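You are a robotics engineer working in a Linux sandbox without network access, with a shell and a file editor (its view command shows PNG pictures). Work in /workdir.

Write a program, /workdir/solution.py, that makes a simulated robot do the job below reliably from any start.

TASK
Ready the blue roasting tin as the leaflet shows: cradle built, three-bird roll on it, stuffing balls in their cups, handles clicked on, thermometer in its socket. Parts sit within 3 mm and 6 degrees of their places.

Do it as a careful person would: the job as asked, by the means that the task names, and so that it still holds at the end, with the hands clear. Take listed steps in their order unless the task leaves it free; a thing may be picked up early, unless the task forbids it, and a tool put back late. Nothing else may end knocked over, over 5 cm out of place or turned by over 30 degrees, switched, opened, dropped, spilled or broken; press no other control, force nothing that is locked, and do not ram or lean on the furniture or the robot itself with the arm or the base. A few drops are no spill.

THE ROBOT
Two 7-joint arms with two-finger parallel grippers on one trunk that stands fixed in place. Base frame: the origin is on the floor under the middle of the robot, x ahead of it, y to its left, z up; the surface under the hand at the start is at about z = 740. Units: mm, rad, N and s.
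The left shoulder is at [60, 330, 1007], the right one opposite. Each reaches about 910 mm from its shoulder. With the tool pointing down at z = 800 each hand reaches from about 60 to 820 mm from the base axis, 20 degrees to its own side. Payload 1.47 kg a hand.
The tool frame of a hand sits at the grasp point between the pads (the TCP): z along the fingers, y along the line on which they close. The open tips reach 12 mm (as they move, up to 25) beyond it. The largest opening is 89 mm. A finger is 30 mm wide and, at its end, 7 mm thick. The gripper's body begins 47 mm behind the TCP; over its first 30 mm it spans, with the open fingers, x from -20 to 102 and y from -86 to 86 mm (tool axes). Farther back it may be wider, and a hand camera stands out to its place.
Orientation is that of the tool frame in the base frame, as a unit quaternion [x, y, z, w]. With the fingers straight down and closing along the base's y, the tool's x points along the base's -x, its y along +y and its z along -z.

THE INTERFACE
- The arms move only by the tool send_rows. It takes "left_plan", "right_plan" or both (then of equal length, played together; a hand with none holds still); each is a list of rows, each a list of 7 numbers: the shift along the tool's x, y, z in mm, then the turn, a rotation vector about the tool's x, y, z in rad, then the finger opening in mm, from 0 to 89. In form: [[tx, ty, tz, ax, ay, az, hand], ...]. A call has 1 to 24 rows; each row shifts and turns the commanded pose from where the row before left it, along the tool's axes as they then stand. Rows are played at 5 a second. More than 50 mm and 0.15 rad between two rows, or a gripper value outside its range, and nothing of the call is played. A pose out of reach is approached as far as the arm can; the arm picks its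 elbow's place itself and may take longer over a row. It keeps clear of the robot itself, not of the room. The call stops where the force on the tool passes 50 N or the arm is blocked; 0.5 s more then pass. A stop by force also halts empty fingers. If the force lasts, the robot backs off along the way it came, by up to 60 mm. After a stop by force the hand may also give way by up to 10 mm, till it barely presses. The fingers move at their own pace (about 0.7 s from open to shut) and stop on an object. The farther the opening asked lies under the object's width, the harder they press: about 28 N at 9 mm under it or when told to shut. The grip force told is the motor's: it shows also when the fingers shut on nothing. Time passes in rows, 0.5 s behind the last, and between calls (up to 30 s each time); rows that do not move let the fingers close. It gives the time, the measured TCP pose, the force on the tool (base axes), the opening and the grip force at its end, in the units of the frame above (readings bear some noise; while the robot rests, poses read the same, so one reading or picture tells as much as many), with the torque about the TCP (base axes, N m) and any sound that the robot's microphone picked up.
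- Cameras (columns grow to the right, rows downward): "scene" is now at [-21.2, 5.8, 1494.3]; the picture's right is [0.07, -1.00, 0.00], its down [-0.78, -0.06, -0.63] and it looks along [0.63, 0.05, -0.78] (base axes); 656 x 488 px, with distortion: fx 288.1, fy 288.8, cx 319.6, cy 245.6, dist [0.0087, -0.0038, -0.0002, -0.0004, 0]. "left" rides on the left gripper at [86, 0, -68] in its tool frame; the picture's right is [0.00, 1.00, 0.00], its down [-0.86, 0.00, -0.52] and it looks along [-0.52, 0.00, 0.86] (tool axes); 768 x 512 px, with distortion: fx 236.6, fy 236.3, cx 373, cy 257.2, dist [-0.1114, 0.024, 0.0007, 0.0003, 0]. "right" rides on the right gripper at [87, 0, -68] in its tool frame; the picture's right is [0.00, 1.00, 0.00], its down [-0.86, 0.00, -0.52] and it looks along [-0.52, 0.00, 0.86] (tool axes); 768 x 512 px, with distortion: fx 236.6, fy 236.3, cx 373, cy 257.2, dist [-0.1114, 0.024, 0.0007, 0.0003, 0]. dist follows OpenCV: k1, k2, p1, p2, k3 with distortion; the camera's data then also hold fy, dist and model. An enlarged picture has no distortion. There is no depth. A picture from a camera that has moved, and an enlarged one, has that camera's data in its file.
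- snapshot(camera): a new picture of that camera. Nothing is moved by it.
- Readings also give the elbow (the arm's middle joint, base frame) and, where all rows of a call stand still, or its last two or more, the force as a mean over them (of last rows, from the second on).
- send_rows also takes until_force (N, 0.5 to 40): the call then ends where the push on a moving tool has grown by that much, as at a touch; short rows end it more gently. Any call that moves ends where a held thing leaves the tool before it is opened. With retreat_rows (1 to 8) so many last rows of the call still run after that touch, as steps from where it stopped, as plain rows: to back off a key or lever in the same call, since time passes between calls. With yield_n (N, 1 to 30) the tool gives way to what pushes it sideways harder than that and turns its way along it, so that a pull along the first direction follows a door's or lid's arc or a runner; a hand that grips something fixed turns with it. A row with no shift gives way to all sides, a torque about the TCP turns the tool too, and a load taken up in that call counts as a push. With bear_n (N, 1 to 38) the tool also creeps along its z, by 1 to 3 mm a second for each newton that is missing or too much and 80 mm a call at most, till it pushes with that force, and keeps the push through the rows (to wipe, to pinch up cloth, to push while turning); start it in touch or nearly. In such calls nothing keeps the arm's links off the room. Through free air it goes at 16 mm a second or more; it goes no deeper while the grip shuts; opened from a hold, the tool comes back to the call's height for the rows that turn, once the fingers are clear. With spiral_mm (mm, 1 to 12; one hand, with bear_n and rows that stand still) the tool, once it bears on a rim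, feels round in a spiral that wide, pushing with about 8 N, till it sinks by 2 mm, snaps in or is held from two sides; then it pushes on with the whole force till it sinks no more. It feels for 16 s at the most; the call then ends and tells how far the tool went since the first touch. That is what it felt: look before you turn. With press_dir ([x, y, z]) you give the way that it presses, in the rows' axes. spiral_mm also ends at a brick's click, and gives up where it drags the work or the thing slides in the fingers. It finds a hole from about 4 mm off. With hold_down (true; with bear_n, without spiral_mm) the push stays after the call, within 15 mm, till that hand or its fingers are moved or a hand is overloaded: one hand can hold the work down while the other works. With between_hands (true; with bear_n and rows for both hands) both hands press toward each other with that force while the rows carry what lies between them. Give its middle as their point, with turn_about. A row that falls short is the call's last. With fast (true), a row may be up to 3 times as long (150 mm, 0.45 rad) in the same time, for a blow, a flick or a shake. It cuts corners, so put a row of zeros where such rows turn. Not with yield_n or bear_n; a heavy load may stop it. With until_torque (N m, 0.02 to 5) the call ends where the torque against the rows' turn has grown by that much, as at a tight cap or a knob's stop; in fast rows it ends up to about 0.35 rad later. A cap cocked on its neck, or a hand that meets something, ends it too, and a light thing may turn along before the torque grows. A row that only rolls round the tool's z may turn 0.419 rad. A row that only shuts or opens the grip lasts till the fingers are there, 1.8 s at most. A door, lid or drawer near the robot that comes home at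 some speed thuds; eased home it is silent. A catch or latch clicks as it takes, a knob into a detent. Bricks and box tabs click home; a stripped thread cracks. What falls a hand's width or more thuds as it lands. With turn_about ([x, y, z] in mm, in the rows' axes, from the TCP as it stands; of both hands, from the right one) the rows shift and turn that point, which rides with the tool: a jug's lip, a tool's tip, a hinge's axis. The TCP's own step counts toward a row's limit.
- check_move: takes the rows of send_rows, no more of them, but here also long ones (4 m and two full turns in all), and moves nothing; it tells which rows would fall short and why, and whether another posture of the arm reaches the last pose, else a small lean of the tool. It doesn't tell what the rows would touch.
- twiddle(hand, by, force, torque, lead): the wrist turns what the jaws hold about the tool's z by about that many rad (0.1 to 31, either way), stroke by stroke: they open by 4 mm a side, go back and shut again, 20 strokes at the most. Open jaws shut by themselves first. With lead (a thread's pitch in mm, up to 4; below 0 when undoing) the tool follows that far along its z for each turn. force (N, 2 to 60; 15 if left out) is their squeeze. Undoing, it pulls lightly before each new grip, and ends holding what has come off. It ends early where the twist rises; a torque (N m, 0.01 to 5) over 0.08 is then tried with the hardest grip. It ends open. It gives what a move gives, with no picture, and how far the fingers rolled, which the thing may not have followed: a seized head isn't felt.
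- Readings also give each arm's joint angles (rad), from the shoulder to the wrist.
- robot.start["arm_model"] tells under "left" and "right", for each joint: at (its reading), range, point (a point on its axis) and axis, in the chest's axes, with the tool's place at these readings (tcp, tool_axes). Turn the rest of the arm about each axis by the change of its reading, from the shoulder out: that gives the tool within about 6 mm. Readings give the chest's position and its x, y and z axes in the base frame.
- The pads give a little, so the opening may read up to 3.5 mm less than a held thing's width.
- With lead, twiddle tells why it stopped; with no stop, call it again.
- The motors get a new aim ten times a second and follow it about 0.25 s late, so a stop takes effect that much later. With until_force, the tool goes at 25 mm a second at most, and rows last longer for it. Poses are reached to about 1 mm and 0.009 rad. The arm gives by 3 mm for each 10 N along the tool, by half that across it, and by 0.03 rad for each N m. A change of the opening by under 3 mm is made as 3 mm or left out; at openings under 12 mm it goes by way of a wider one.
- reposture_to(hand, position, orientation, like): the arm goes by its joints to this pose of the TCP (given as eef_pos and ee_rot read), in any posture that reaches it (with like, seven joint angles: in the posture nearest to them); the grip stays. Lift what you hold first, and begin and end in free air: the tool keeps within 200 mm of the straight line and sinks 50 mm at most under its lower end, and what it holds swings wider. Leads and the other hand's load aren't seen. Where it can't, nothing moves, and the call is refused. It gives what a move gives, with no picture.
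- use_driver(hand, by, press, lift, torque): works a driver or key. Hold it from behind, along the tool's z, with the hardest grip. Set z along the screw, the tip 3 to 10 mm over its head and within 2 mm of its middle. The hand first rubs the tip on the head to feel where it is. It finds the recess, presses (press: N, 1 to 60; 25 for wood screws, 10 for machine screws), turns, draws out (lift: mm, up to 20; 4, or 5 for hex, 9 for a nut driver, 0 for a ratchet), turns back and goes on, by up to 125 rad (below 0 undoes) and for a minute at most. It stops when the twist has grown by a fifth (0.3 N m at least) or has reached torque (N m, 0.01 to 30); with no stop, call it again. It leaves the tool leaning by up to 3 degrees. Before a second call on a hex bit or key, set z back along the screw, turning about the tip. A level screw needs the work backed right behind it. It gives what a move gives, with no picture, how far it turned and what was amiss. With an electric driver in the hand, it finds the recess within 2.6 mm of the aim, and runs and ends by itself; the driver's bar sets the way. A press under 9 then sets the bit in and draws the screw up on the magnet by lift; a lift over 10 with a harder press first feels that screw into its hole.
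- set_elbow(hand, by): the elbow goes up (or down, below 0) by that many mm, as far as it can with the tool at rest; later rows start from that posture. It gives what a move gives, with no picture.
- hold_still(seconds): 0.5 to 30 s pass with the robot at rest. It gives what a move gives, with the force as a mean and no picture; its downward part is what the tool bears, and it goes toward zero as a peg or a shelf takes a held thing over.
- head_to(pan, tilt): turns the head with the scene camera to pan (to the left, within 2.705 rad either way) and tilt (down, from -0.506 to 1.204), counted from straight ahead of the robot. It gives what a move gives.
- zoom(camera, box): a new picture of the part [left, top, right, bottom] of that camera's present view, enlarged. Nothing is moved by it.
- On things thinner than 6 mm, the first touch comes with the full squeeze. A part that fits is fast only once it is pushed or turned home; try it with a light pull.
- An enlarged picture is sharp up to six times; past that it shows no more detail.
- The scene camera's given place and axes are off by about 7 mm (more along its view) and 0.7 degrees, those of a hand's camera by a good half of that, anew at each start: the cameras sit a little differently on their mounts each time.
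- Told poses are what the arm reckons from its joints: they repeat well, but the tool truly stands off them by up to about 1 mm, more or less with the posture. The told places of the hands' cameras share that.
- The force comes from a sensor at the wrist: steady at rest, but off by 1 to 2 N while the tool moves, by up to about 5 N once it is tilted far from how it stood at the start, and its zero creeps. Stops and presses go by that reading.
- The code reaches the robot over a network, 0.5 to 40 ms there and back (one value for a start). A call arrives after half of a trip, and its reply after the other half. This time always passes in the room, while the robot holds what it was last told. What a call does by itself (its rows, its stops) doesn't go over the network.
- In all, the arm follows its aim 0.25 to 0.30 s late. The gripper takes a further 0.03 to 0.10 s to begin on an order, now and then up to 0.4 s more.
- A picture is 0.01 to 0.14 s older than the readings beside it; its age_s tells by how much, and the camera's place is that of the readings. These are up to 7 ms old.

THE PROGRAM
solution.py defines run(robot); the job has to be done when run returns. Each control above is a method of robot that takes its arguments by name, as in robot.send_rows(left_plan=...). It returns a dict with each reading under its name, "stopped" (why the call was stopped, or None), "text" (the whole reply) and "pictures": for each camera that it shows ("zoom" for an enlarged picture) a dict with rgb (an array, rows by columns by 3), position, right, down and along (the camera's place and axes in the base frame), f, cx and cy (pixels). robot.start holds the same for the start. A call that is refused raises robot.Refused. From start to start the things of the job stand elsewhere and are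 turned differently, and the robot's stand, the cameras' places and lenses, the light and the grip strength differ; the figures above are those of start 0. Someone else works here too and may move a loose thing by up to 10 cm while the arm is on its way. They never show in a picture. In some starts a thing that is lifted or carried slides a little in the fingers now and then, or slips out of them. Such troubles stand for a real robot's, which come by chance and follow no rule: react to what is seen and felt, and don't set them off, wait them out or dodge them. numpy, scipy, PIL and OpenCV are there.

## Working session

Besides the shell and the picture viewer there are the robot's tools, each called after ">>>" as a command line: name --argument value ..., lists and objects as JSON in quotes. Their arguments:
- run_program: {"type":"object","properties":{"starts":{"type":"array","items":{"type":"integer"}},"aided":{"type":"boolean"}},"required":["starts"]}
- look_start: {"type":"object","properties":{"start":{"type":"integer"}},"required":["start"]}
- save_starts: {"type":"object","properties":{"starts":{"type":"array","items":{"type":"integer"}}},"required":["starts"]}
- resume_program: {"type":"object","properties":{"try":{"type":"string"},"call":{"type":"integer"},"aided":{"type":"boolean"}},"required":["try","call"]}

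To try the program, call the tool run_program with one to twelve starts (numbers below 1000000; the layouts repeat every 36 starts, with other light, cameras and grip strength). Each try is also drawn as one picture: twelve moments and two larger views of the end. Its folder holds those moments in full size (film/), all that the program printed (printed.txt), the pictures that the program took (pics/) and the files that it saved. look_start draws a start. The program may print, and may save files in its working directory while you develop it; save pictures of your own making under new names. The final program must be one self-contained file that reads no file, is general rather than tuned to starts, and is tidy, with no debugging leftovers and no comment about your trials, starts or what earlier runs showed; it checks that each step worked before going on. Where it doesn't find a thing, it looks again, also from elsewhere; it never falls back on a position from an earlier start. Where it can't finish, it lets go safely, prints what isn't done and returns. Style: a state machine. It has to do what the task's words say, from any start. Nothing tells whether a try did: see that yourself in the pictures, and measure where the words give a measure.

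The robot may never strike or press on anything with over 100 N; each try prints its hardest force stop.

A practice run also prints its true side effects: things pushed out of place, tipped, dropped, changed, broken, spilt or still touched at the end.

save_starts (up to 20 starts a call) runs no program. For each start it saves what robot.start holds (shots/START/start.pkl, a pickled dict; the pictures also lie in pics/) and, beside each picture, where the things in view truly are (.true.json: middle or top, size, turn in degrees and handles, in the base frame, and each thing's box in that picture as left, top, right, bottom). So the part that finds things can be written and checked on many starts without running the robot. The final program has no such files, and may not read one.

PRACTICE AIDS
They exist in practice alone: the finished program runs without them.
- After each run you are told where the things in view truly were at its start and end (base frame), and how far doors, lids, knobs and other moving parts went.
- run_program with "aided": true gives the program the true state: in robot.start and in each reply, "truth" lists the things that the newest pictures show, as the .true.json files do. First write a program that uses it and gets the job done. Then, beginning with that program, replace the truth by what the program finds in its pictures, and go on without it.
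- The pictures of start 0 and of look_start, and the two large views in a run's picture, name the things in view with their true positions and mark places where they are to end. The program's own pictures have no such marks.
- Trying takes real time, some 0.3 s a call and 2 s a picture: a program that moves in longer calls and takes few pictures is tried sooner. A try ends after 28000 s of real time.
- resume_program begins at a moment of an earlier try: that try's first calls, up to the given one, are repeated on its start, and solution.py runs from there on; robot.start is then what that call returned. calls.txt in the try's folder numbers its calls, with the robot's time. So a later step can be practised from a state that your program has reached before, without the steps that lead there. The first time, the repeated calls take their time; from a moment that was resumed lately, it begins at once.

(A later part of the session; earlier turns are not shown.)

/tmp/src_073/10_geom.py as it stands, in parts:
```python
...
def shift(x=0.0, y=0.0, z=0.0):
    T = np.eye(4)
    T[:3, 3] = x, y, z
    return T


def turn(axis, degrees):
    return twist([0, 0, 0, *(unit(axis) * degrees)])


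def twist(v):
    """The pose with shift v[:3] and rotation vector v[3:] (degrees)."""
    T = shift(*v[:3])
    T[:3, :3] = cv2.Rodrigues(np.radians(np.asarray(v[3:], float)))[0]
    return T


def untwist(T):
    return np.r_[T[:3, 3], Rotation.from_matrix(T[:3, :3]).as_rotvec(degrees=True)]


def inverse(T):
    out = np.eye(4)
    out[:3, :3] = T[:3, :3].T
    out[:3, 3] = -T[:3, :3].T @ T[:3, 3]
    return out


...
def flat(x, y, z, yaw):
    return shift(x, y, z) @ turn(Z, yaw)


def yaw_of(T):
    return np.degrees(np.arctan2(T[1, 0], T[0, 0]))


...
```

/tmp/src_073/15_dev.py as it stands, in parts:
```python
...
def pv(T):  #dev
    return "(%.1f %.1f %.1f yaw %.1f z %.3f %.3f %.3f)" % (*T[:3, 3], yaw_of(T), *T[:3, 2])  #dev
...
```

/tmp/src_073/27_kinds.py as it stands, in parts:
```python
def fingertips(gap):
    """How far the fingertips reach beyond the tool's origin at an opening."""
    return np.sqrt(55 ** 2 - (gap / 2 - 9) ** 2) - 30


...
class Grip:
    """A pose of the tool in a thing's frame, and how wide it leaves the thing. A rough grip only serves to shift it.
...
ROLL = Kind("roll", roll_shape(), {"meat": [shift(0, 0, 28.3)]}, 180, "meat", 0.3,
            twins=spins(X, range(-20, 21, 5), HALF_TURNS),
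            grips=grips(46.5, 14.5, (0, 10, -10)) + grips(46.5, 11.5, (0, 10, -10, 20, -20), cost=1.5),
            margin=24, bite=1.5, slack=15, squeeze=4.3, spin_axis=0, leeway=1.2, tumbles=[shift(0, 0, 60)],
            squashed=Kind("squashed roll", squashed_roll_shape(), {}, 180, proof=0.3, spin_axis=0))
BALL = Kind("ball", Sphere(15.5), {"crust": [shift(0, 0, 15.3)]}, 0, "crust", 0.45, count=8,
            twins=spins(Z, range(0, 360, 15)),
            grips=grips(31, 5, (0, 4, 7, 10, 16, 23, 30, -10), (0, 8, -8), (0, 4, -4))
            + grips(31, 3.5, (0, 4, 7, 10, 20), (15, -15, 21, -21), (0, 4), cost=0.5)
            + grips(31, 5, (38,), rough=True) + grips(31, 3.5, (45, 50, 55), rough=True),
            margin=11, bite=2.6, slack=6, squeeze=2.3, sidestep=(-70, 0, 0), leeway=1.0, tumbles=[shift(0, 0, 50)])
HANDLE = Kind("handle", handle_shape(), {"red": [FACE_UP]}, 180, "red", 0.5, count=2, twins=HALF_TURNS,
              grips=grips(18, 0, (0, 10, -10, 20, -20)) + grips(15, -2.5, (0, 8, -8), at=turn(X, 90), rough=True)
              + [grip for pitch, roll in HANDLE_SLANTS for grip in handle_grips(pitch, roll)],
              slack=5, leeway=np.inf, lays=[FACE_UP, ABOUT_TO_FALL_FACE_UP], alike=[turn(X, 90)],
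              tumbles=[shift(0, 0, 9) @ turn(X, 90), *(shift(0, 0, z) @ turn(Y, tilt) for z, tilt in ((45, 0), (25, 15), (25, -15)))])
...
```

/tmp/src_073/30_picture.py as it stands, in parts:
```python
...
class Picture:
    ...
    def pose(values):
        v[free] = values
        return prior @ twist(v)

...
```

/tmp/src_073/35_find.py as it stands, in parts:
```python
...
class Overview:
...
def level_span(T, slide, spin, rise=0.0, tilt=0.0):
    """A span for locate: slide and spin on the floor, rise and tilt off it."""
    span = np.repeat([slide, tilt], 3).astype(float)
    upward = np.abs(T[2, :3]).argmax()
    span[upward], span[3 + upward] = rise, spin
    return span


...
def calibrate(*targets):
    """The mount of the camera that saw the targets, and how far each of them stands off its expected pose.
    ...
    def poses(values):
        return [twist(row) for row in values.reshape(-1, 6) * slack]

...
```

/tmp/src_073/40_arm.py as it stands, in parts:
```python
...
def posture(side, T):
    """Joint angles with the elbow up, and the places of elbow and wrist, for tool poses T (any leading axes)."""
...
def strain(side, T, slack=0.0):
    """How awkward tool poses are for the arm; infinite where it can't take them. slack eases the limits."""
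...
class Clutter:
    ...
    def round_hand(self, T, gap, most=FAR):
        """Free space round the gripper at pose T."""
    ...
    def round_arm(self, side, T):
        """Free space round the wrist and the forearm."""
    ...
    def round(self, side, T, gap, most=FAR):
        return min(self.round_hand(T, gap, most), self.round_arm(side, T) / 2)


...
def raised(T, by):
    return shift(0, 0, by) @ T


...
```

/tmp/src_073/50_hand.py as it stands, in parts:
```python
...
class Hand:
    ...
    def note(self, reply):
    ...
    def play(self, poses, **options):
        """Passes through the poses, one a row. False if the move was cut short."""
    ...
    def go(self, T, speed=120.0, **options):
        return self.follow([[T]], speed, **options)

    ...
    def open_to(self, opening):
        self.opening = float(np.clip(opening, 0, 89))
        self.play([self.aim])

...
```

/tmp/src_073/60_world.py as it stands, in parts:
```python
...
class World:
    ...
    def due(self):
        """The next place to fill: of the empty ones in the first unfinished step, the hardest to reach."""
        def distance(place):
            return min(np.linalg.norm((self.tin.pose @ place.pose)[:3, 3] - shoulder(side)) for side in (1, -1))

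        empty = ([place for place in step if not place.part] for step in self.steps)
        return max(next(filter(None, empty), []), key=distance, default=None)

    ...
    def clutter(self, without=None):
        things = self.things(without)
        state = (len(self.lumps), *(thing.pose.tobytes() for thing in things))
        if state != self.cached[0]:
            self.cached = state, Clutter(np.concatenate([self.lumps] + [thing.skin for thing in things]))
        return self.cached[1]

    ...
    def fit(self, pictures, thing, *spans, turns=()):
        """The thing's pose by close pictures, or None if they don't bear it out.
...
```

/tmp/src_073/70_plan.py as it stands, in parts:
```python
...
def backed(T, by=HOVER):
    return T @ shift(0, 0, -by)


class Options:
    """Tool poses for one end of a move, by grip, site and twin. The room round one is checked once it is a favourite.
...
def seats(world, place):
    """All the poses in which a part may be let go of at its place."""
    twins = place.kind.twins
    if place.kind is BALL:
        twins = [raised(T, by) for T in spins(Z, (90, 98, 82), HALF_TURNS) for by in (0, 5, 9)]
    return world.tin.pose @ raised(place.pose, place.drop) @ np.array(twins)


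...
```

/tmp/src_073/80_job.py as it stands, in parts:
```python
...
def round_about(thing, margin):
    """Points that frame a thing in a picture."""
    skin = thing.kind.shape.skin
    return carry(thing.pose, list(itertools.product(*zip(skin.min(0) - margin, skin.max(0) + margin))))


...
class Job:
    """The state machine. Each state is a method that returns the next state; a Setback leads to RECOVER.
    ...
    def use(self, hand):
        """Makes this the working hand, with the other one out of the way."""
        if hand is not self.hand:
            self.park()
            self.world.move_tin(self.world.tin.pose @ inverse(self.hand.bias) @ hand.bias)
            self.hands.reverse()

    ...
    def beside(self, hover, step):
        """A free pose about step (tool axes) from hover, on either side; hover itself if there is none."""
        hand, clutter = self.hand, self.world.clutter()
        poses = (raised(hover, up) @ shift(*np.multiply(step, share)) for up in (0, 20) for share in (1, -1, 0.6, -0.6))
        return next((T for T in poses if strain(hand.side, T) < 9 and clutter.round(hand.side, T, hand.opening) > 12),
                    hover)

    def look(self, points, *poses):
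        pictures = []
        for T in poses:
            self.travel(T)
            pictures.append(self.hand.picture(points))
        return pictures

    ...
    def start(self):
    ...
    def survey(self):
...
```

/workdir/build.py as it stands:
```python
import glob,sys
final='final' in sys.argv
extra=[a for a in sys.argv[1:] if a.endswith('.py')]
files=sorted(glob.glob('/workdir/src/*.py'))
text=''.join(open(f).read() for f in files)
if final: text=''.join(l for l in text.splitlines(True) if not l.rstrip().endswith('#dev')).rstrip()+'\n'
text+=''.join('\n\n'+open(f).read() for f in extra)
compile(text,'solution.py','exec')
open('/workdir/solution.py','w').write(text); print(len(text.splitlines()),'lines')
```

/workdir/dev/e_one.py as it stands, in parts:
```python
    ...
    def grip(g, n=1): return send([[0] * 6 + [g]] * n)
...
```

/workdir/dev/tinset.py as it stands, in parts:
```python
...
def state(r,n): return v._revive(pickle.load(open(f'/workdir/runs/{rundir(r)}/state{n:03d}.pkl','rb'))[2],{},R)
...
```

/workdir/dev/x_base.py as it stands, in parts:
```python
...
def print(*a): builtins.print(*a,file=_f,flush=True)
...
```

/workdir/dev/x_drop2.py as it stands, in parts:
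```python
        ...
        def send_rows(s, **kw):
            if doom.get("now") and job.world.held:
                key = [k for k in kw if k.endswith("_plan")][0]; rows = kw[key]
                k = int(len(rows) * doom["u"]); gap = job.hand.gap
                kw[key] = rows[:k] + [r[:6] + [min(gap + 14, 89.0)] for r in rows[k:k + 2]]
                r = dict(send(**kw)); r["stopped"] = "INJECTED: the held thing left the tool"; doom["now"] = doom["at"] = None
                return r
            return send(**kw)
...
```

```bash
cd /workdir && sed -n '684,712p' /tmp/l.txt; grep -n "checkpoint\|^== CARRY" runs/073_start127/log.txt | tail -42 | head -12 | tr '\n' ' '; cat src/20_shape.py | sed -n '1,95p'
```

```text
move left ball (478.3 19.1 775.1 yaw -45.1 z -0.050 -0.149 -0.988) -> (754.2 63.4 779.0 yaw 0.0 z 0.069 -0.139 -0.988) True
== AIM
    l t 747.7 [432.82  78.09 839.52] F [-0.5 -0.4  0. ] gap 42.1 0.1  
    l t 749.6 [482.52  28.49 844.22] F [-0.4 -0.1  0. ] gap 42.1 0.0  
  fit ball (473.8 18.6 756.4 yaw -45.1 z -0.000 0.001 1.000) moved [-0.19 -0.72  0.93  0.    0.    0.  ] proof 1.0
  fit ball (473.9 18.6 756.5 yaw -45.1 z -0.000 0.001 1.000) moved [-0.15 -0.7   1.08  0.    0.    0.  ] proof 1.0
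== GRASP
    l t 752.0 [479.32  22.59 807.82] F [-0.5 -0.4  0.3] gap 42.1 0.2  
  fit ball (473.6 18.4 756.4 yaw -45.1 z -0.000 0.001 1.000) moved [-0.02 -0.35 -0.    0.    0.    0.  ] proof 1.0
    l t 754.9 [477.92  17.69 776.22] F [-0.4  0.   0.2] gap 42.1 0.0  
    l t 755.8 [477.92  17.99 776.12] F [-0.4 -0.2  0.4] gap 29.6 2.7  
    l t 756.6 [477.92  17.99 776.12] F [-0.4 -0.2  0.4] gap 29.6 1.9  
    l t 757.4 [477.92  17.99 776.12] F [-0.4 -0.2  0.2] gap 32.0 0.0  
    l t 758.4 [477.92  17.89 776.22] F [-0.5 -0.3  0.4] gap 28.9 5.8  
    l t 759.2 [477.92  17.89 776.22] F [-0.2 -0.1  0.3] gap 28.9 5.6  
held [-0.81 -0.38  0.11 -0.21  0.19 -0.04]
== LIFT
    l t 761.0 [478.42  18.49 826.92] F [-0.1 -0.1  0.2] gap 28.9 5.3  
== CARRY
    l t 762.1 [478.22  19.69 825.12] F [ 0.  -0.1  0. ] gap 28.9 5.6  
== SEAT
    l t 764.5 [477.62  18.59 782.42] F [-0.4 -0.1  0.5] gap 28.9 6.2  
    l t 767.7 [478.22  18.89 776.22] F [-0.5 -0.4  0.4] gap 28.9 5.0 stopped in row 13 (left hand): the force on the tool changed by as much as was asked; the  
seat height 1.09 error [ 0.3  -0.57]
== RELEASE
    l t 768.7 [478.22  18.89 776.22] F [-0.3 -0.4  0.3] gap 37.2 0.1  
    l t 770.3 [479.42  22.39 800.82] F [ 0.  -0.2  0.1] gap 37.2 0.2  
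    l t 772.1 [482.42  28.79 845.42] F [-0.3  0.2  0.3] gap 37.2 0.1  
== CHOOSE
1050:== CARRY 1051:checkpoint 45 call 374 1055:checkpoint 46 call 375 1062:checkpoint 47 call 377 1070:checkpoint 48 call 380 1096:== CARRY 1097:checkpoint 49 call 390 1101:checkpoint 50 call 391 1108:checkpoint 51 call 393 1116:checkpoint 52 call 396 1148:== CARRY 1149:checkpoint 53 call 409 # ---------------------------------------------------------------- shapes

class Shape:
    """A part in its own frame: points on its edges, the convex solids that can hide them, and points on its skin."""

    PLANES = 14

    def __init__(self, spacing=3.0, mesh=5.0):
        self.spacing, self.mesh = spacing, mesh
        self.skin = np.zeros((0, 3))
        self.points = np.zeros((0, 3))
        self.tangents = np.zeros((0, 3))
        self.rounds = np.zeros((0, 7))
        self.solids = np.zeros((0, self.PLANES, 4))

    def _steps(self, length):
        n = max(1, int(round(length / self.spacing + 0.013)))
        return (np.arange(n)[:, None] + 0.5) / n

    def line(self, corners, T=np.eye(4), closed=False):
        corners = carry(T, corners)
        ends = np.roll(corners, -1, axis=0)
        for a, b in list(zip(corners, ends))[:None if closed else -1]:
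            points = a + self._steps(np.linalg.norm(b - a)) * (b - a)
            self.points = np.r_[self.points, points]
            self.tangents = np.r_[self.tangents, np.tile(unit(b - a), (len(points), 1))]
        return self

    def circle(self, radius, z, T=np.eye(4), first=0.0, sweep=360.0):
        a = np.radians(first + sweep * self._steps(max(np.radians(sweep) * radius, sweep / 36 * self.spacing)))
        self.points = np.r_[self.points, carry(T, np.c_[radius * np.cos(a), radius * np.sin(a), a * 0 + z])]
        self.tangents = np.r_[self.tangents, np.c_[-np.sin(a), np.cos(a), a * 0] @ T[:3, :3].T]
        return self

    def prism(self, outline, z0, z1, T=np.eye(4)):
        """A solid over a convex, anticlockwise outline."""
        outline = np.asarray(outline, float)
        self._cover(outline, z0, z1, T)
        side = unit(np.roll(outline, -1, axis=0) - outline)
        normals = np.r_[np.c_[side[:, 1], -side[:, 0], side[:, 0] * 0], [Z, -Z]]
        offsets = np.r_[(normals[:-2, :2] * outline).sum(1), z1, -z0]
        normals = normals @ T[:3, :3].T
        planes = np.c_[normals, offsets + normals @ T[:3, 3]]
        self.solids = np.r_[self.solids, planes[np.arange(self.PLANES) % len(planes)][None]]
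        return self

    def _cover(self, outline, z0, z1, T):
        def spread(a, b):
            return np.linspace(a, b, int(np.linalg.norm(np.subtract(b, a)) / self.mesh) + 2)

        rim = np.concatenate([spread(a, b)[:-1] for a, b in zip(outline, np.roll(outline, -1, axis=0))])
        grid = np.stack(np.meshgrid(*map(spread, outline.min(0), outline.max(0))), -1)[1:-1, 1:-1].reshape(-1, 2)
        inner = grid[[cv2.pointPolygonTest(outline.astype(np.float32), tuple(p), False) > 0 for p in grid]]
        layers = [(rim, z) for z in spread(z0, z1)] + [(inner, z0), (inner, z1)]
        self.skin = np.concatenate([self.skin] + [carry(T, np.c_[xy, np.full(len(xy), z)]) for xy, z in layers])

    def box(self, low, high, T=np.eye(4), edges=False):
        (x0, y0, z0), (x1, y1, z1) = np.minimum(low, high), np.maximum(low, high)
        outline = [(x0, y0), (x1, y0), (x1, y1), (x0, y1)]
        if edges:
            self.extrusion(outline, z0, z1, T)
        return self.prism(outline, z0, z1, T)

    def extrusion(self, outline, z0, z1, T=np.eye(4)):
        for z in (z0, z1):
            self.line([(x, y, z) for x, y in outline], T, closed=True)
        for x, y in outline:
            self.line([(x, y, z0), (x, y, z1)], T)
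        return self

    def cylinder(self, radius, z0, z1, T=np.eye(4), rims=(0, 1)):
        for k in rims:
            self.circle(radius, (z0, z1)[k], T)
        middles = carry(T, np.array([0, 0, z0]) + self._steps(z1 - z0) * [0, 0, z1 - z0])
        self.rounds = np.r_[self.rounds, np.c_[middles, np.tile([*T[:3, 2], radius], (len(middles), 1))]]
        a = np.radians(np.arange(12) * 30)
        return self.prism(np.c_[np.cos(a), np.sin(a)] * radius, z0, z1, T)

    def solids_at(self, T):
        normals = self.solids[..., :3] @ T[:3, :3].T
        return np.concatenate([normals, (self.solids[..., 3] + normals @ T[:3, 3])[..., None]], -1)

    def add(self, other, T=np.eye(4)):
        self.skin = np.r_[self.skin, carry(T, other.skin)]
        self.points = np.r_[self.points, carry(T, other.points)]
        self.tangents = np.r_[self.tangents, other.tangents @ T[:3, :3].T]
        r = other.rounds
        self.rounds = np.r_[self.rounds, np.c_[carry(T, r[:, :3]), r[:, 3:6] @ T[:3, :3].T, r[:, 6]]]
        self.solids = np.r_[self.solids, other.solids_at(T)]
        return self

    def edges(self, eye):
        """Edge points and tangents, with the outlines of the round parts as seen from eye."""
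        middles, axes, radii = self.rounds[:, :3], self.rounds[:, 3:6], self.rounds[:, 6:]
        sight = eye - middles
```

```bash
cd /workdir && cat src/40_arm.py
```

```text
# ---------------------------------------------------------------- what an arm can reach, and the room it needs

def shoulder(side):
    return np.array([60.0, 330.0 * side, 1007.0])


def parking_place(side):
    return np.array([230.0, 360.0, 1200.0] if side > 0 else [260.0, -450.0, 1170.0])


def dot(a, b):
    return (a * b).sum(-1)


def reaching_out(side, T):
    """Whether the tool points far out in line with the arm. There the wrist can straighten without having to flip."""
    reach = (T[..., :3, 3] - shoulder(side)) * [1, 1, 0]
    outward, z = unit(reach), T[..., :3, 2]
    return (dot(reach, outward) > 760) & (dot(z, outward) > 0.6) & (np.abs(dot(z, np.cross(Z, outward))) < 0.11)


def posture(side, T):
    """Joint angles with the elbow up, and the places of elbow and wrist, for tool poses T (any leading axes)."""
    upper, fore, upper_bend, fore_bend = 297.7, 351.2, 0.177, 0.223
    x, z = T[..., :3, 0], T[..., :3, 2]
    flange = T[..., :3, 3] - 247 * z - shoulder(side)
    forearm, upward, in_line = unit(flange * [1, 1, 0]), unit(Z - z * z[..., 2:]), reaching_out(side, T)
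    for _ in range(6):
        straight = in_line & (dot(forearm, upward) < 0.3)
        offset = np.where(straight[..., None], upward, unit(forearm - z * dot(forearm, z)[..., None]))
        wrist = flange - 76 * offset
        span, outward = np.linalg.norm(wrist, axis=-1), unit(wrist * [1, 1, 0])
        rise = np.arcsin(wrist[..., 2] / span)
        at_shoulder = np.arccos(((upper ** 2 + span ** 2 - fore ** 2) / (2 * upper * span)).clip(-1, 1))
        at_wrist = np.arccos(((fore ** 2 + span ** 2 - upper ** 2) / (2 * fore * span)).clip(-1, 1))
        pitch = (rise - at_wrist - fore_bend)[..., None]
        forearm = outward * np.cos(pitch) + Z * np.sin(pitch)

    def angle(a, b, axis):
        return np.arctan2(dot(np.cross(a, b), axis), dot(a, b))

    joints = np.stack([-side * angle(X, outward, Z), np.pi / 2 - rise - at_shoulder - upper_bend, 0 * span,
                       upper_bend + fore_bend + at_shoulder + at_wrist,
                       -side * angle(np.cross(Z, outward), np.cross(offset, z), forearm),
                       np.arctan2(dot(forearm, offset), dot(forearm, z)), -side * angle(offset, x, z)], -1)
    lift = (rise + at_shoulder)[..., None]
    return joints, shoulder(side) + upper * (outward * np.cos(lift) + Z * np.sin(lift)), shoulder(side) + wrist


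def strain(side, T, slack=0.0):
    """How awkward tool poses are for the arm; infinite where it can't take them. slack eases the limits."""
    joints = posture(side, T)[0]
    to_other_hand = np.linalg.norm(T[..., :3, 3] - 247 * T[..., :3, 2] - parking_place(-side) - 60 * Z, axis=-1)
    inward, q = joints[..., 0], np.moveaxis(np.abs(joints), -1, 0)
    able = ((inward < 1.3 + slack) & (q[3] > 0.66 - slack) & (q[3] < 2.9) & (q[4] < 1.9 + slack)
            & ((q[5] > 0.3 - slack) | reaching_out(side, T)) & (q[5] < 2.6) & (q[6] < 2.75 + slack)
            & (to_other_hand > 200 - 200 * slack))
    cost = (2.5 * (inward - 0.6).clip(0) + 6 * (-0.6 - joints[..., 1]).clip(0) + 6 * (0.95 - q[3]).clip(0)
            + 0.3 * q[4] + 3 * (0.6 - joints[..., 5]).clip(0) + 0.1 * q[6] + 2 * (q[6] - 1.9).clip(0))
    return np.where(able, cost, np.inf)


def finger_boxes(gap):
    """Boxes (low and high corner, tool frame) round the finger on the +y side: pad, backing and links."""
    y, tip = gap / 2, fingertips(gap)
    return np.array([[(-15, y, tip - 45), (15, y + 7, tip)],
                     [(-9, y, tip - 45), (9, y + 13, tip - 9)],
                     [(-15, max(y - 20, 0), -47), (15, y + 18, tip - 41)],
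                     [(-9, y, -80), (9, y + 34, tip - 51)],
                     [(-9, y, -85), (9, min(y + 52, 86), tip - 60)]])


BODY_BOXES = np.array([[(-26, 0, -85), (26, 52, -47)], [(-38, 0, -170), (38, 52, -85)],
                       [(-56, 0, -126), (0, 20, -83)], [(68, 0, -105), (106, 20, -58)],
                       [(25, 0, -135), (90, 12, -88)]], float)


def box_distance(points, boxes):
    outside = np.maximum(boxes[:, None, 0] - points, points - boxes[:, None, 1])
    return np.sqrt((outside.clip(0) ** 2).sum(-1)) + outside.max(-1).clip(None, 0)


def link_distance(points, a, b):
    along = ((points - a) @ (b - a) / ((b - a) @ (b - a))).clip(0, 1)
    return np.linalg.norm(points - a - along[:, None] * (b - a), axis=1)


class Clutter:
    """Points on everything that hand and arm have to keep clear of."""

    FAR = 30.0

    def __init__(self, points):
        points = points[np.unique(np.rint(points / 1.5) @ [1e8, 1e4, 1], return_index=True)[1]]
        self.points = points[points[:, 2] > TABLE + 2]
        self.tall = self.points[self.points[:, 2] > TABLE + 60]
        self.tree = cKDTree(self.points)
        self.patches = {}

    def gap_to(self, points):
        return min(self.tree.query(points, distance_upper_bound=self.FAR)[0].min(), self.FAR)

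    def near(self, point):
        cell = tuple(np.rint(point / 30) * 30)
        if cell not in self.patches:
            self.patches[cell] = self.points[self.tree.query_ball_point(cell, 185)]
        return self.patches[cell]

    def round_hand(self, T, gap, most=FAR):
        """Free space round the gripper at pose T."""
        boxes = np.r_[finger_boxes(gap), BODY_BOXES]
        slope = T[2, :3]
        lowest = ((T[2, 3] + boxes[:, :, 0] * slope[0]).min(1) + (boxes[:, :, 2] * slope[2]).min(1)
                  - boxes[:, 1, 1] * abs(slope[1]))
        x, y, z = local = T[:3, :3].T @ (self.near(carry(T, (20, 0, -65))) - T[:3, 3]).T
        np.abs(y, out=y)
        half = np.where(z > -47 + most, 15, np.where(x > 0, 106, 56))
        local = local[:, (z < 25 + most) & (np.abs(x) < half + most) & (y < min(gap / 2 + 52, 86) + most)]
        return min(box_distance(local.T, boxes).min(initial=most), 2 * (lowest.min() - TABLE))

    def round_arm(self, side, T):
        """Free space round the wrist and the forearm."""
        _, elbow, wrist = posture(side, T)
        neck, flange = carry(T, [(0, 0, -185), (0, 0, -255)])
        hinge, middle = 35 * unit(np.cross(wrist - elbow, T[:3, 2])), 0.6 * wrist + 0.4 * elbow
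        links = ((neck, flange, 50), (flange, wrist, 52), (wrist - hinge, wrist + hinge, 52), (wrist, middle, 62),
                 (middle, elbow, 84))
        return min(min(link_distance(self.tall, a, b).min(initial=1e3), min(a[2], b[2]) - TABLE) - radius
                   for a, b, radius in links)

    def round(self, side, T, gap, most=FAR):
        return min(self.round_hand(T, gap, most), self.round_arm(side, T) / 2)


def tool_pose(place, yaw, lean=(0.0, 0.0)):
    """Fingers down, the camera's side toward yaw; lean (degrees along x and y) swings the fingertips that way."""
    return twist([*place, lean[1], -lean[0], 0]) @ turn(Z, yaw) @ turn(X, 180)


def tool_angles(T):
    """The yaw and lean of tool_pose."""
    lean = unit(T[:2, 2]) * np.degrees(np.arccos(np.clip(-T[2, 2], -1, 1)))
    return yaw_of(inverse(tool_pose((0, 0, 0), 0, lean) @ turn(X, 180)) @ T), lean


def raised(T, by):
    return shift(0, 0, by) @ T


def sweep(side, A, B):
    """Poses in a straight line from A to B, with the wrist turning the way that keeps it off its stop."""
    ends = []
    for T in (A, B):
        yaw, lean = tool_angles(T)
        x, y = T[:2, 3] - shoulder(side)[:2]
        bearing = np.degrees(np.arctan2(y, x) + side * posture(side, T)[0][6])
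        ends.append(np.r_[T[:3, 3], bearing + wrap(yaw - bearing), lean])
    change = ends[1] - ends[0]
    count = int(max(np.linalg.norm(change[:3]) / 20, np.linalg.norm(change[3:]) / 6)) + 2
    return np.array([tool_pose(v[:3], v[3], v[4:]) for v in np.linspace(*ends, count)])
```

```bash
cd /workdir && cat > dev/t127.py <<'EOF'
import sys; sys.path.insert(0,'/workdir/dev')
from tinset import *
np.set_printoptions(precision=2,suppress=True,linewidth=200)
for n in (45,49,53,57):
    job=state('073_start127',n); w=job.world; h=job.hand; m=job.move
    S=seats(w,w.due())
    o=Options(h,[Grip(inverse(w.held.pose),m.grip.width)],np.array(S)[None],lambda _:w.clutter(),BALL.slack)
    o0=Options(h,[m.grip],np.array(S)[None],lambda _:w.clutter(),BALL.slack)
    print(n,'held',untwist(w.held.pose@m.grip.pose),'grip',untwist(m.grip.pose@turn(X,180)))
    for oo in (o0,o):
        for i in np.flatnonzero(np.isfinite(oo.costs.ravel())):
            T=oo.poses[0,0,i]; c=w.clutter()
            print('  ',i,'%.1f'%oo.costs[0,0,i],T[:3,3],[round(c.round_hand(P,g,12),2) for P,g in ((T,37),(T,31),(backed(T,20),37),(backed(T),37),(raised(T,20),31),(raised(T,50),31))],[round(c.round_arm(h.side,P)/2,2) for P in (T,backed(T),raised(T,50))], posture(h.side,T)[0][3].round(2))
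        print()
EOF
python3 dev/t127.py 2>&1 | head -70
```

```text
45 held [ 0.13 -0.07  0.29 -0.21  0.19 -0.04] grip [ 2.64  2.73 19.66 -8.   -3.99 -0.28]
   0 1.7 [754.21  63.41 778.96] [np.float64(1.9), np.float64(1.9), np.float64(4.84), np.float64(12.0), np.float64(4.22), np.float64(12.0)] [np.float64(42.58), np.float64(76.99), np.float64(67.11)] 0.72
   1 4.2 [754.21  63.41 783.96] [np.float64(1.88), np.float64(1.88), np.float64(9.13), np.float64(12.0), np.float64(8.94), np.float64(12.0)] [np.float64(45.02), np.float64(79.45), np.float64(69.58)] 0.72
   6 1.2 [753.81  63.75 778.96] [np.float64(-0.16), np.float64(-0.49), np.float64(7.69), np.float64(12.0), np.float64(6.18), np.float64(12.0)] [np.float64(42.18), np.float64(76.63), np.float64(66.82)] 0.79
   7 3.8 [753.81  63.75 783.96] [np.float64(-0.35), np.float64(-0.35), np.float64(11.13), np.float64(12.0), np.float64(10.11), np.float64(12.0)] [np.float64(44.63), np.float64(79.1), np.float64(69.29)] 0.79
   8 5.8 [753.81  63.75 787.96] [np.float64(-0.63), np.float64(-0.54), np.float64(12.0), np.float64(12.0), np.float64(12.0), np.float64(12.0)] [np.float64(46.59), np.float64(81.08), np.float64(71.27)] 0.79

   6 1.4 [753.67  63.69 779.24] [np.float64(0.03), np.float64(-0.27), np.float64(7.98), np.float64(12.0), np.float64(6.54), np.float64(12.0)] [np.float64(42.37), np.float64(76.83), np.float64(67.02)] 0.78
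   7 3.9 [753.67  63.69 784.24] [np.float64(-0.14), np.float64(-0.18), np.float64(11.47), np.float64(12.0), np.float64(10.48), np.float64(12.0)] [np.float64(44.83), np.float64(79.3), np.float64(69.49)] 0.77
   8 5.9 [753.67  63.69 788.24] [np.float64(-0.41), np.float64(-0.41), np.float64(12.0), np.float64(12.0), np.float64(12.0), np.float64(12.0)] [np.float64(46.79), np.float64(81.28), np.float64(71.47)] 0.77

49 held [-0.57 -0.07  0.4  -0.21  0.19 -0.04] grip [ 2.64  2.73 19.66 -8.   -3.99 -0.28]
   0 1.7 [754.21  63.41 778.96] [np.float64(1.9), np.float64(1.9), np.float64(4.84), np.float64(12.0), np.float64(4.22), np.float64(12.0)] [np.float64(42.58), np.float64(76.99), np.float64(67.11)] 0.72
   1 4.2 [754.21  63.41 783.96] [np.float64(1.88), np.float64(1.88), np.float64(9.13), np.float64(12.0), np.float64(8.94), np.float64(12.0)] [np.float64(45.02), np.float64(79.45), np.float64(69.58)] 0.72
   6 1.2 [753.81  63.75 778.96] [np.float64(-0.16), np.float64(-0.49), np.float64(7.69), np.float64(12.0), np.float64(6.18), np.float64(12.0)] [np.float64(42.18), np.float64(76.63), np.float64(66.82)] 0.79
   7 3.8 [753.81  63.75 783.96] [np.float64(-0.35), np.float64(-0.35), np.float64(11.13), np.float64(12.0), np.float64(10.11), np.float64(12.0)] [np.float64(44.63), np.float64(79.1), np.float64(69.29)] 0.79
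   8 5.8 [753.81  63.75 787.96] [np.float64(-0.63), np.float64(-0.54), np.float64(12.0), np.float64(12.0), np.float64(12.0), np.float64(12.0)] [np.float64(46.59), np.float64(81.08), np.float64(71.27)] 0.79

   6 1.4 [754.34  63.8  779.4 ] [np.float64(-0.64), np.float64(-0.64), np.float64(7.56), np.float64(12.0), np.float64(6.16), np.float64(12.0)] [np.float64(42.5), np.float64(76.94), np.float64(67.14)] 0.77
   7 4.0 [754.34  63.8  784.4 ] [np.float64(-0.83), np.float64(-0.66), np.float64(11.19), np.float64(12.0), np.float64(10.31), np.float64(12.0)] [np.float64(44.96), np.float64(79.41), np.float64(69.61)] 0.76
   8 6.0 [754.34  63.8  788.4 ] [np.float64(-0.51), np.float64(-0.83), np.float64(12.0), np.float64(12.0), np.float64(12.0), np.float64(12.0)] [np.float64(46.92), np.float64(81.39), np.float64(71.59)] 0.76

53 held [-0.81 -0.07  0.11 -0.21  0.19 -0.04] grip [ 2.64  2.73 19.66 -8.   -3.99 -0.28]
   0 1.7 [754.21  63.41 778.96] [np.float64(1.9), np.float64(1.9), np.float64(4.84), np.float64(12.0), np.float64(4.22), np.float64(12.0)] [np.float64(42.58), np.float64(76.99), np.float64(67.11)] 0.72
   1 4.2 [754.21  63.41 783.96] [np.float64(1.88), np.float64(1.88), np.float64(9.13), np.float64(12.0), np.float64(8.94), np.float64(12.0)] [np.float64(45.02), np.float64(79.45), np.float64(69.58)] 0.72
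   6 1.2 [753.81  63.75 778.96] [np.float64(-0.16), np.float64(-0.49), np.float64(7.69), np.float64(12.0), np.float64(6.18), np.float64(12.0)] [np.float64(42.18), np.float64(76.63), np.float64(66.82)] 0.79
   7 3.8 [753.81  63.75 783.96] [np.float64(-0.35), np.float64(-0.35), np.float64(11.13), np.float64(12.0), np.float64(10.11), np.float64(12.0)] [np.float64(44.63), np.float64(79.1), np.float64(69.29)] 0.79
   8 5.8 [753.81  63.75 787.96] [np.float64(-0.63), np.float64(-0.54), np.float64(12.0), np.float64(12.0), np.float64(12.0), np.float64(12.0)] [np.float64(46.59), np.float64(81.08), np.float64(71.27)] 0.79

   6 1.4 [754.61  63.8  779.13] [np.float64(-0.89), np.float64(-0.89), np.float64(7.18), np.float64(12.0), np.float64(5.77), np.float64(12.0)] [np.float64(42.39), np.float64(76.81), np.float64(67.01)] 0.76
   7 4.0 [754.61  63.8  784.13] [np.float64(-1.08), np.float64(-0.9), np.float64(10.81), np.float64(12.0), np.float64(9.95), np.float64(12.0)] [np.float64(44.84), np.float64(79.28), np.float64(69.49)] 0.76
   8 6.0 [754.61  63.8  788.13] [np.float64(-0.75), np.float64(-1.12), np.float64(12.0), np.float64(12.0), np.float64(12.0), np.float64(12.0)] [np.float64(46.8), np.float64(81.26), np.float64(71.47)] 0.76

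57 held [-0.44 -0.07  0.75 -0.21  0.19 -0.04] grip [ 2.64  2.73 19.66 -8.   -3.99 -0.28]
   0 1.7 [754.21  63.41 778.96] [np.float64(1.9), np.float64(1.9), np.float64(4.84), np.float64(12.0), np.float64(4.22), np.float64(12.0)] [np.float64(42.58), np.float64(76.99), np.float64(67.11)] 0.72
   1 4.2 [754.21  63.41 783.96] [np.float64(1.88), np.float64(1.88), np.float64(9.13), np.float64(12.0), np.float64(8.94), np.float64(12.0)] [np.float64(45.02), np.float64(79.45), np.float64(69.58)] 0.72
   6 1.2 [753.81  63.75 778.96] [np.float64(-0.16), np.float64(-0.49), np.float64(7.69), np.float64(12.0), np.float64(6.18), np.float64(12.0)] [np.float64(42.18), np.float64(76.63), np.float64(66.82)] 0.79
   7 3.8 [753.81  63.75 783.96] [np.float64(-0.35), np.float64(-0.35), np.float64(11.13), np.float64(12.0), np.float64(10.11), np.float64(12.0)] [np.float64(44.63), np.float64(79.1), np.float64(69.29)] 0.79
   8 5.8 [753.81  63.75 787.96] [np.float64(-0.63), np.float64(-0.54), np.float64(12.0), np.float64(12.0), np.float64(12.0), np.float64(12.0)] [np.float64(46.59), np.float64(81.08), np.float64(71.27)] 0.79

   6 1.4 [754.19  63.83 779.74] [np.float64(-0.52), np.float64(-0.52), np.float64(7.9), np.float64(12.0), np.float64(6.51), np.float64(12.0)] [np.float64(42.66), np.float64(77.1), np.float64(67.3)] 0.77
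   7 3.9 [754.19  63.83 784.74] [np.float64(-0.71), np.float64(-0.53), np.float64(11.55), np.float64(12.0), np.float64(10.67), np.float64(12.0)] [np.float64(45.11), np.float64(79.57), np.float64(69.77)] 0.77
   8 6.0 [754.19  63.83 788.74] [np.float64(-0.48), np.float64(-0.56), np.float64(12.0), np.float64(12.0), np.float64(12.0), np.float64(12.0)] [np.float64(47.08), np.float64(81.55), np.float64(71.75)] 0.77
```

```bash
cd /workdir && s=131; grep -v "zoom\|^play\|in view" runs/073_start$s/log.txt | sed 's/ q \[[^]]*\]//; s/ e \[[^]]*\]//; s/ M \[[^]]*\]//' | cut -c1-190 > /tmp/l.txt; n=$(grep -n "^move .* handle" /tmp/l.txt | tail -1 | cut -d: -f1); sed -n "$n,+62p" /tmp/l.txt; tail -12 /tmp/l.txt
```

```text
move left handle (498.6 479.2 770.6 yaw -34.6 z -0.472 0.325 -0.819) -> (503.5 -20.0 770.6 yaw 180.0 z 0.574 0.000 -0.819) False
== AIM
    l t 1015.7 [484.83 258.46 879.94] F [-0.6 -0.6  0.3] gap 28.1 0.0  
    l t 1017.9 [506.49 420.05 827.21] F [-0.2 -0.9  1.1] gap 28.1 0.0  
    l t 1019.7 [531.89 456.45 827.71] F [-0.1 -0.7  1.1] gap 28.1 0.1  
  fit handle (455.1 510.1 748.5 yaw 146.0 z 0.002 0.005 1.000) moved [-3.12 -0.75  1.02  0.31  0.08  0.53] proof 0.89
  fit handle (455.1 510.1 748.5 yaw 146.0 z 0.005 0.010 1.000) moved [-3.17 -0.73  1.05  0.6   0.09  0.53] proof 0.89
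  fit handle (457.4 507.2 748.9 yaw 145.9 z 0.560 0.828 0.007) moved [-6.66  0.36  1.38 89.6   0.37  0.39] proof 0.48
  fit handle (453.7 509.6 749.1 yaw 145.9 z 0.560 0.828 0.007) moved [-2.26  0.46  1.6  89.61  0.25  0.52] proof 0.51
== GRASP
    l t 1023.1 [517.69 468.35 797.41] F [-0.1 -0.9  1.2] gap 28.1 0.0  
  fit handle (455.3 510.4 748.5 yaw 146.2 z 0.002 0.005 1.000) moved [-0.02 -0.35  0.   -0.   -0.    0.18] proof 0.83
    l t 1025.9 [502.39 479.05 771.11] F [ 0.  -0.7  1.1] gap 28.1 0.1  
    l t 1027.3 [501.99 479.75 769.61] F [-0.1 -0.8  0.7] gap 28.1 0.1  
    l t 1028.2 [500.69 479.35 769.41] F [ 0.2 -0.8  0.6] gap 18.1 24.5  
held [-0.1  -0.1  -2.7  -0.1   0.08 -0.13]
  fit handle (455.7 509.9 748.6 yaw -34.2 z 0.002 0.004 1.000) moved [ 0.54 -0.05  0.21  0.09  0.13  0.03] proof 0.75
  in hand [ 0.34  0.06 -3.11  0.06 -0.05 -0.07]
== LIFT
    l t 1030.0 [500.99 478.95 819.81] F [-0.1 -0.6  0.5] gap 18.1 25.2  
  fit handle (455.8 509.8 799.6 yaw -34.3 z 0.008 -0.001 1.000) moved [-0.29  0.    0.47 -0.    0.46 -0.  ] proof 0.65
  in hand [ 0.25  0.06 -3.06  0.06 -0.51 -0.07]
  fit handle (456.3 509.4 786.6 yaw -34.2 z -0.150 0.107 0.983) moved [  0.36   0.   -12.51   0.   -10.58   0.  ] proof 0.84
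  in hand [-2.18  0.06  1.74  0.07 10.53 -0.07]
  slid? [0.68 0.65 0.84]
SLID [-1.94 -0.    4.86  0.01 10.58  0.01]
== CARRY
checkpoint 82 call 628
SETBACK there is nowhere to put the handle
== RECOVER
checkpoint 83 call 628
    l t 1032.8 [501.89 479.15 858.81] F [ 0.  -0.5  0.6] gap 18.1 25.5  
== SURVEY
elbow 39.36
    l t 1034.5 [501.39 479.05 859.81] F [ 0.3 -0.8  1. ] gap 18.1 25.2  
    l t 1039.9 [ 520.78  199.46 1099.86] F [-0.6  0.  -0.4] gap 18.1 25.2  
    l t 1041.6 [ 229.97  360.06 1199.76] F [-0.5 -0.3 -1. ] gap 18.1 25.1  
leaflet (778.1 144.0 740.0 yaw 0.6 z 0.000 0.000 1.000) 0.82
== CARRY
checkpoint 84 call 638
SETBACK there is nowhere to put the handle
== RECOVER
checkpoint 85 call 638
== SURVEY
leaflet (778.1 144.0 740.0 yaw 0.6 z 0.000 0.000 1.000) 0.82
== CARRY
checkpoint 86 call 644
SETBACK there is nowhere to put the handle
== RECOVER
checkpoint 87 call 644
== SURVEY
leaflet (778.1 144.0 740.0 yaw 0.6 z 0.000 0.000 1.000) 0.82
== CARRY
checkpoint 88 call 650
SETBACK there is nowhere to put the handle
== RECOVER
checkpoint 89 call 650
== SURVEY
leaflet (778.1 144.0 740.0 yaw 0.6 z 0.000 0.000 1.000) 0.83
== CARRY
checkpoint 90 call 656
SETBACK there is nowhere to put the handle
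== RECOVER
SETBACK there is nowhere to put the handle
== RECOVER
checkpoint 93 call 662
== FINISH
checkpoint 94 call 662
    l t 1050.8 [ 519.07  200.26 1100.96] F [-0.7 -0.1 -0.1] gap 18.1 25.3  
    l t 1055.0 [500.07 -20.34 900.06] F [-0.5 -0.3 -0.4] gap 18.1 25.1  
    l t 1058.9 [499.47 -19.84 850.36] F [-0.6 -0.5 -0.6] gap 18.1 25.0  
    l t 1059.9 [499.47 -19.74 850.36] F [-0.5 -0.1  0.1] gap 28.1 0.1  
    l t 1061.8 [500.07 -19.74 920.76] F [-0.7 -0.3 -0.4] gap 28.1 0.0  
    l t 1064.6 [ 519.77  199.96 1099.36] F [-0.4 -0.2 -0.3] gap 28.1 0.1  
    l t 1066.5 [ 230.07  360.26 1200.26] F [-0.2 -0.5 -0.3] gap 28.1 0.1  
```

```bash
cd /workdir && cat > dev/t131.py <<'EOF'
import sys; sys.path.insert(0,'/workdir/dev')
from tinset import *
np.set_printoptions(precision=2,suppress=True,linewidth=200)
job=state('073_start131',82); w=job.world; h=job.hand; m=job.move
print('held',untwist(w.held.pose), untwist(inverse(w.held.pose)@turn(X,180)), 'grip',untwist(m.grip.pose@turn(X,180)))
print('seen',untwist(inverse(job.seen)@turn(X,180)))
c=w.clutter()
for by in (0,2.5,5,8,12):
  for tw in HANDLE.twins:
    T=raised(m.stopover[0]@tw,by)@inverse(w.held.pose)
    print(by,pv(T),[round(float(c.round_hand(P,g,12)),2) for P,g in ((T,23),(T,18),(backed(T,20),23))],strain(h.side,T),strain(h.side,backed(T)), c.round_arm(h.side,T))
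EOF
python3 dev/t131.py 2>&1 | head -70; grep -n "zoom" runs/073_start131/log.txt | tail -32 | head -8 | tr '\n' ' '
```

```text
held [ -25.51   -0.02   58.75 -165.89   -0.02   69.83] [59.85 -0.   22.82 -0.01 45.66  0.02] grip [56.5   0.   23.08 -0.   35.    0.  ]
seen [59.26  0.06 22.75 -0.09 45.53 -0.05]
0 (500.1 -20.0 770.3 yaw -180.0 z 0.715 0.000 -0.699) [-9.89, -9.89, 3.16] 1.2422415919399632 1.300633263839361 59.45573971244974
0 (619.9 -20.0 770.3 yaw 0.0 z -0.715 -0.000 -0.699) [-9.89, -9.89, 1.78] inf inf -10.4002462502053
2.5 (500.1 -20.0 772.8 yaw -180.0 z 0.715 0.000 -0.699) [-4.89, -4.89, 3.49] 1.2429324145159293 1.2994388450147896 61.062831967897296
2.5 (619.9 -20.0 772.8 yaw 0.0 z -0.715 -0.000 -0.699) [-4.89, -4.89, 1.78] inf inf -9.896983226270528
5 (500.1 -20.0 775.3 yaw -180.0 z 0.715 0.000 -0.699) [0.11, 0.11, 3.86] 1.243549435703382 1.2981351324875492 62.70246817820464
5 (619.9 -20.0 775.3 yaw 0.0 z -0.715 -0.000 -0.699) [-2.15, -2.15, 1.78] inf inf -9.253204437591677
8 (500.1 -20.0 778.3 yaw -180.0 z 0.715 0.000 -0.699) [4.32, 4.32, 4.32] 1.2441903474679494 1.2964245262072922 64.71102283536243
8 (619.9 -20.0 778.3 yaw 0.0 z -0.715 -0.000 -0.699) [-0.0, -0.0, 2.03] inf inf -8.304028307625465
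12 (500.1 -20.0 782.3 yaw -180.0 z 0.715 0.000 -0.699) [4.97, 4.97, 4.97] 1.244871834874032 1.293891983194566 67.4548792596663
12 (619.9 -20.0 782.3 yaw 0.0 z -0.715 -0.000 -0.699) [1.78, 1.78, 3.1] inf inf -6.785916408141304
1736:    zoom 179 [293, 244, 447, 346] 1742:    zoom 180 [293, 244, 447, 346] 1762:    zoom 181 [360, 241, 589, 411] 1763:    zoom 182 [235, 215, 433, 362] 1764:    zoom 183 [131, 190, 306, 320] 1765:    zoom 184 [395, 164, 547, 277] 1766:    zoom 185 [293, 146, 429, 248] 1767:    zoom 186 [201, 127, 332, 224] 
```

```bash
cd /workdir && cat > dev/x_rollexp.py <<'EOF'
def run(robot):
    job = Job(robot); job.start(); job.calibrate(); job.survey()
    world = job.world
    rng = np.random.default_rng(int(abs(robot.start["left_eef_pos"][0]) * 10))
    deep = DEEP(robot)
    thing = next(t for t in world.loose if t.kind is ROLL)
    h = next(x for x in job.hands if x.name == "right"); job.use(h)
    def rd(): return "%.1f/%.1f%s" % (h.gap, h.squeeze, "!" if h.stopped else "")
    def poses(T, tilt, depth):
        c = [flat(*T[:3, 3], yaw_of(T) + k) @ turn(X, 180 + s * tilt) @ shift(0, 0, depth - fingertips(46.5)) for k in (0, 180) for s in (1, -1)]
        return min(c, key=lambda P: strain(h.side, P) + strain(h.side, backed(P)) + strain(h.side, raised(P, 60)))
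    def sight(tilt):
        h.opening = 70.5
        hover = backed(poses(thing.pose, tilt, 9))
        pictures = job.look(round_about(thing, 22), job.beside(hover, (0, 45, 0)), hover)
        T = world.fit(pictures, thing, level_span(thing.pose, 14, 6, 3, 1), level_span(thing.pose, 40, 12, 3, 1))
        if T is not None: thing.pose = flat(*T[:2, 3], 772.0, yaw_of(T))
        return T is not None
    weak, results = 0, []
    for block in range(BLOCKS):
        tilt = 0 if deep else (20, 0, 20)[block % 3]
        if not sight(tilt): print("lost"); break
        h.go(backed(poses(thing.pose, tilt, 9), 32))
        for k in range(6):
            mode, depth = TRIAL(deep, rng)
            pick = poses(thing.pose @ twist([rng.normal(0, .7), rng.normal(0, .4), 0, 0, 0, rng.normal(0, .3)]), tilt, depth + rng.normal(0, .5))
            h.go(pick, 40); F0 = h.force; z0 = h.pose[2, 3]
            if mode == "A":
                h.open_to(45)
            else:
                gaps = {"B": (57, 54, 51, 48, 45), "C": (45, 45), "D": (60, 60, 60, 45, 45)}[mode]
                rises = {"B": (.4, .4, .4, .4, .4), "C": (1, 1), "D": (.05, .05, .05, .05, .05)}[mode]
                h.opening = 45.0
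                h.note(robot.send_rows(right_plan=[[0, 0, -r, 0, 0, 0, g] for g, r in zip(gaps, rises)]))
                h.aim = backed(h.aim, sum(rises)) if not h.stopped else h.pose
            out = [rd()]; h.play([h.aim]); out.append(rd()); Fz = (h.force - F0)[2]; steady = h.squeeze
            low = h.aim
            ok = h.go(raised(low, 25), 60); out.append(rd())
            dropped = h.squeeze < 0.5
            h.go(raised(low, -1), 40); out.append(rd())
            h.open_to(70.5)
            results.append("%s d%.0f t%d %s Fz %.1f" % (mode, depth, tilt, " ".join(out), Fz))
            weak = weak + 1 if steady < 4.2 else 0
            if dropped or weak > 1: break
        h.go(backed(h.aim, 60))
        if weak > 1: results.append("DENTED"); break
    open("trials.txt", "w").write("\n".join(results) + "\n")
    print(len(results), "trials", "deep" if deep else "old depth", results[-1])
BLOCKS = 7
def DEEP(robot): return int(abs(robot.start["left_eef_pos"][0]) * 10) % 2 == 0
def TRIAL(deep, rng): return (rng.choice(["B", "C"]), 14) if deep else (rng.choice(["A", "B", "C"]), rng.choice([7, 9.4]))
EOF
python3 build.py dev/x_rollexp.py
```

```text
2588 lines
```

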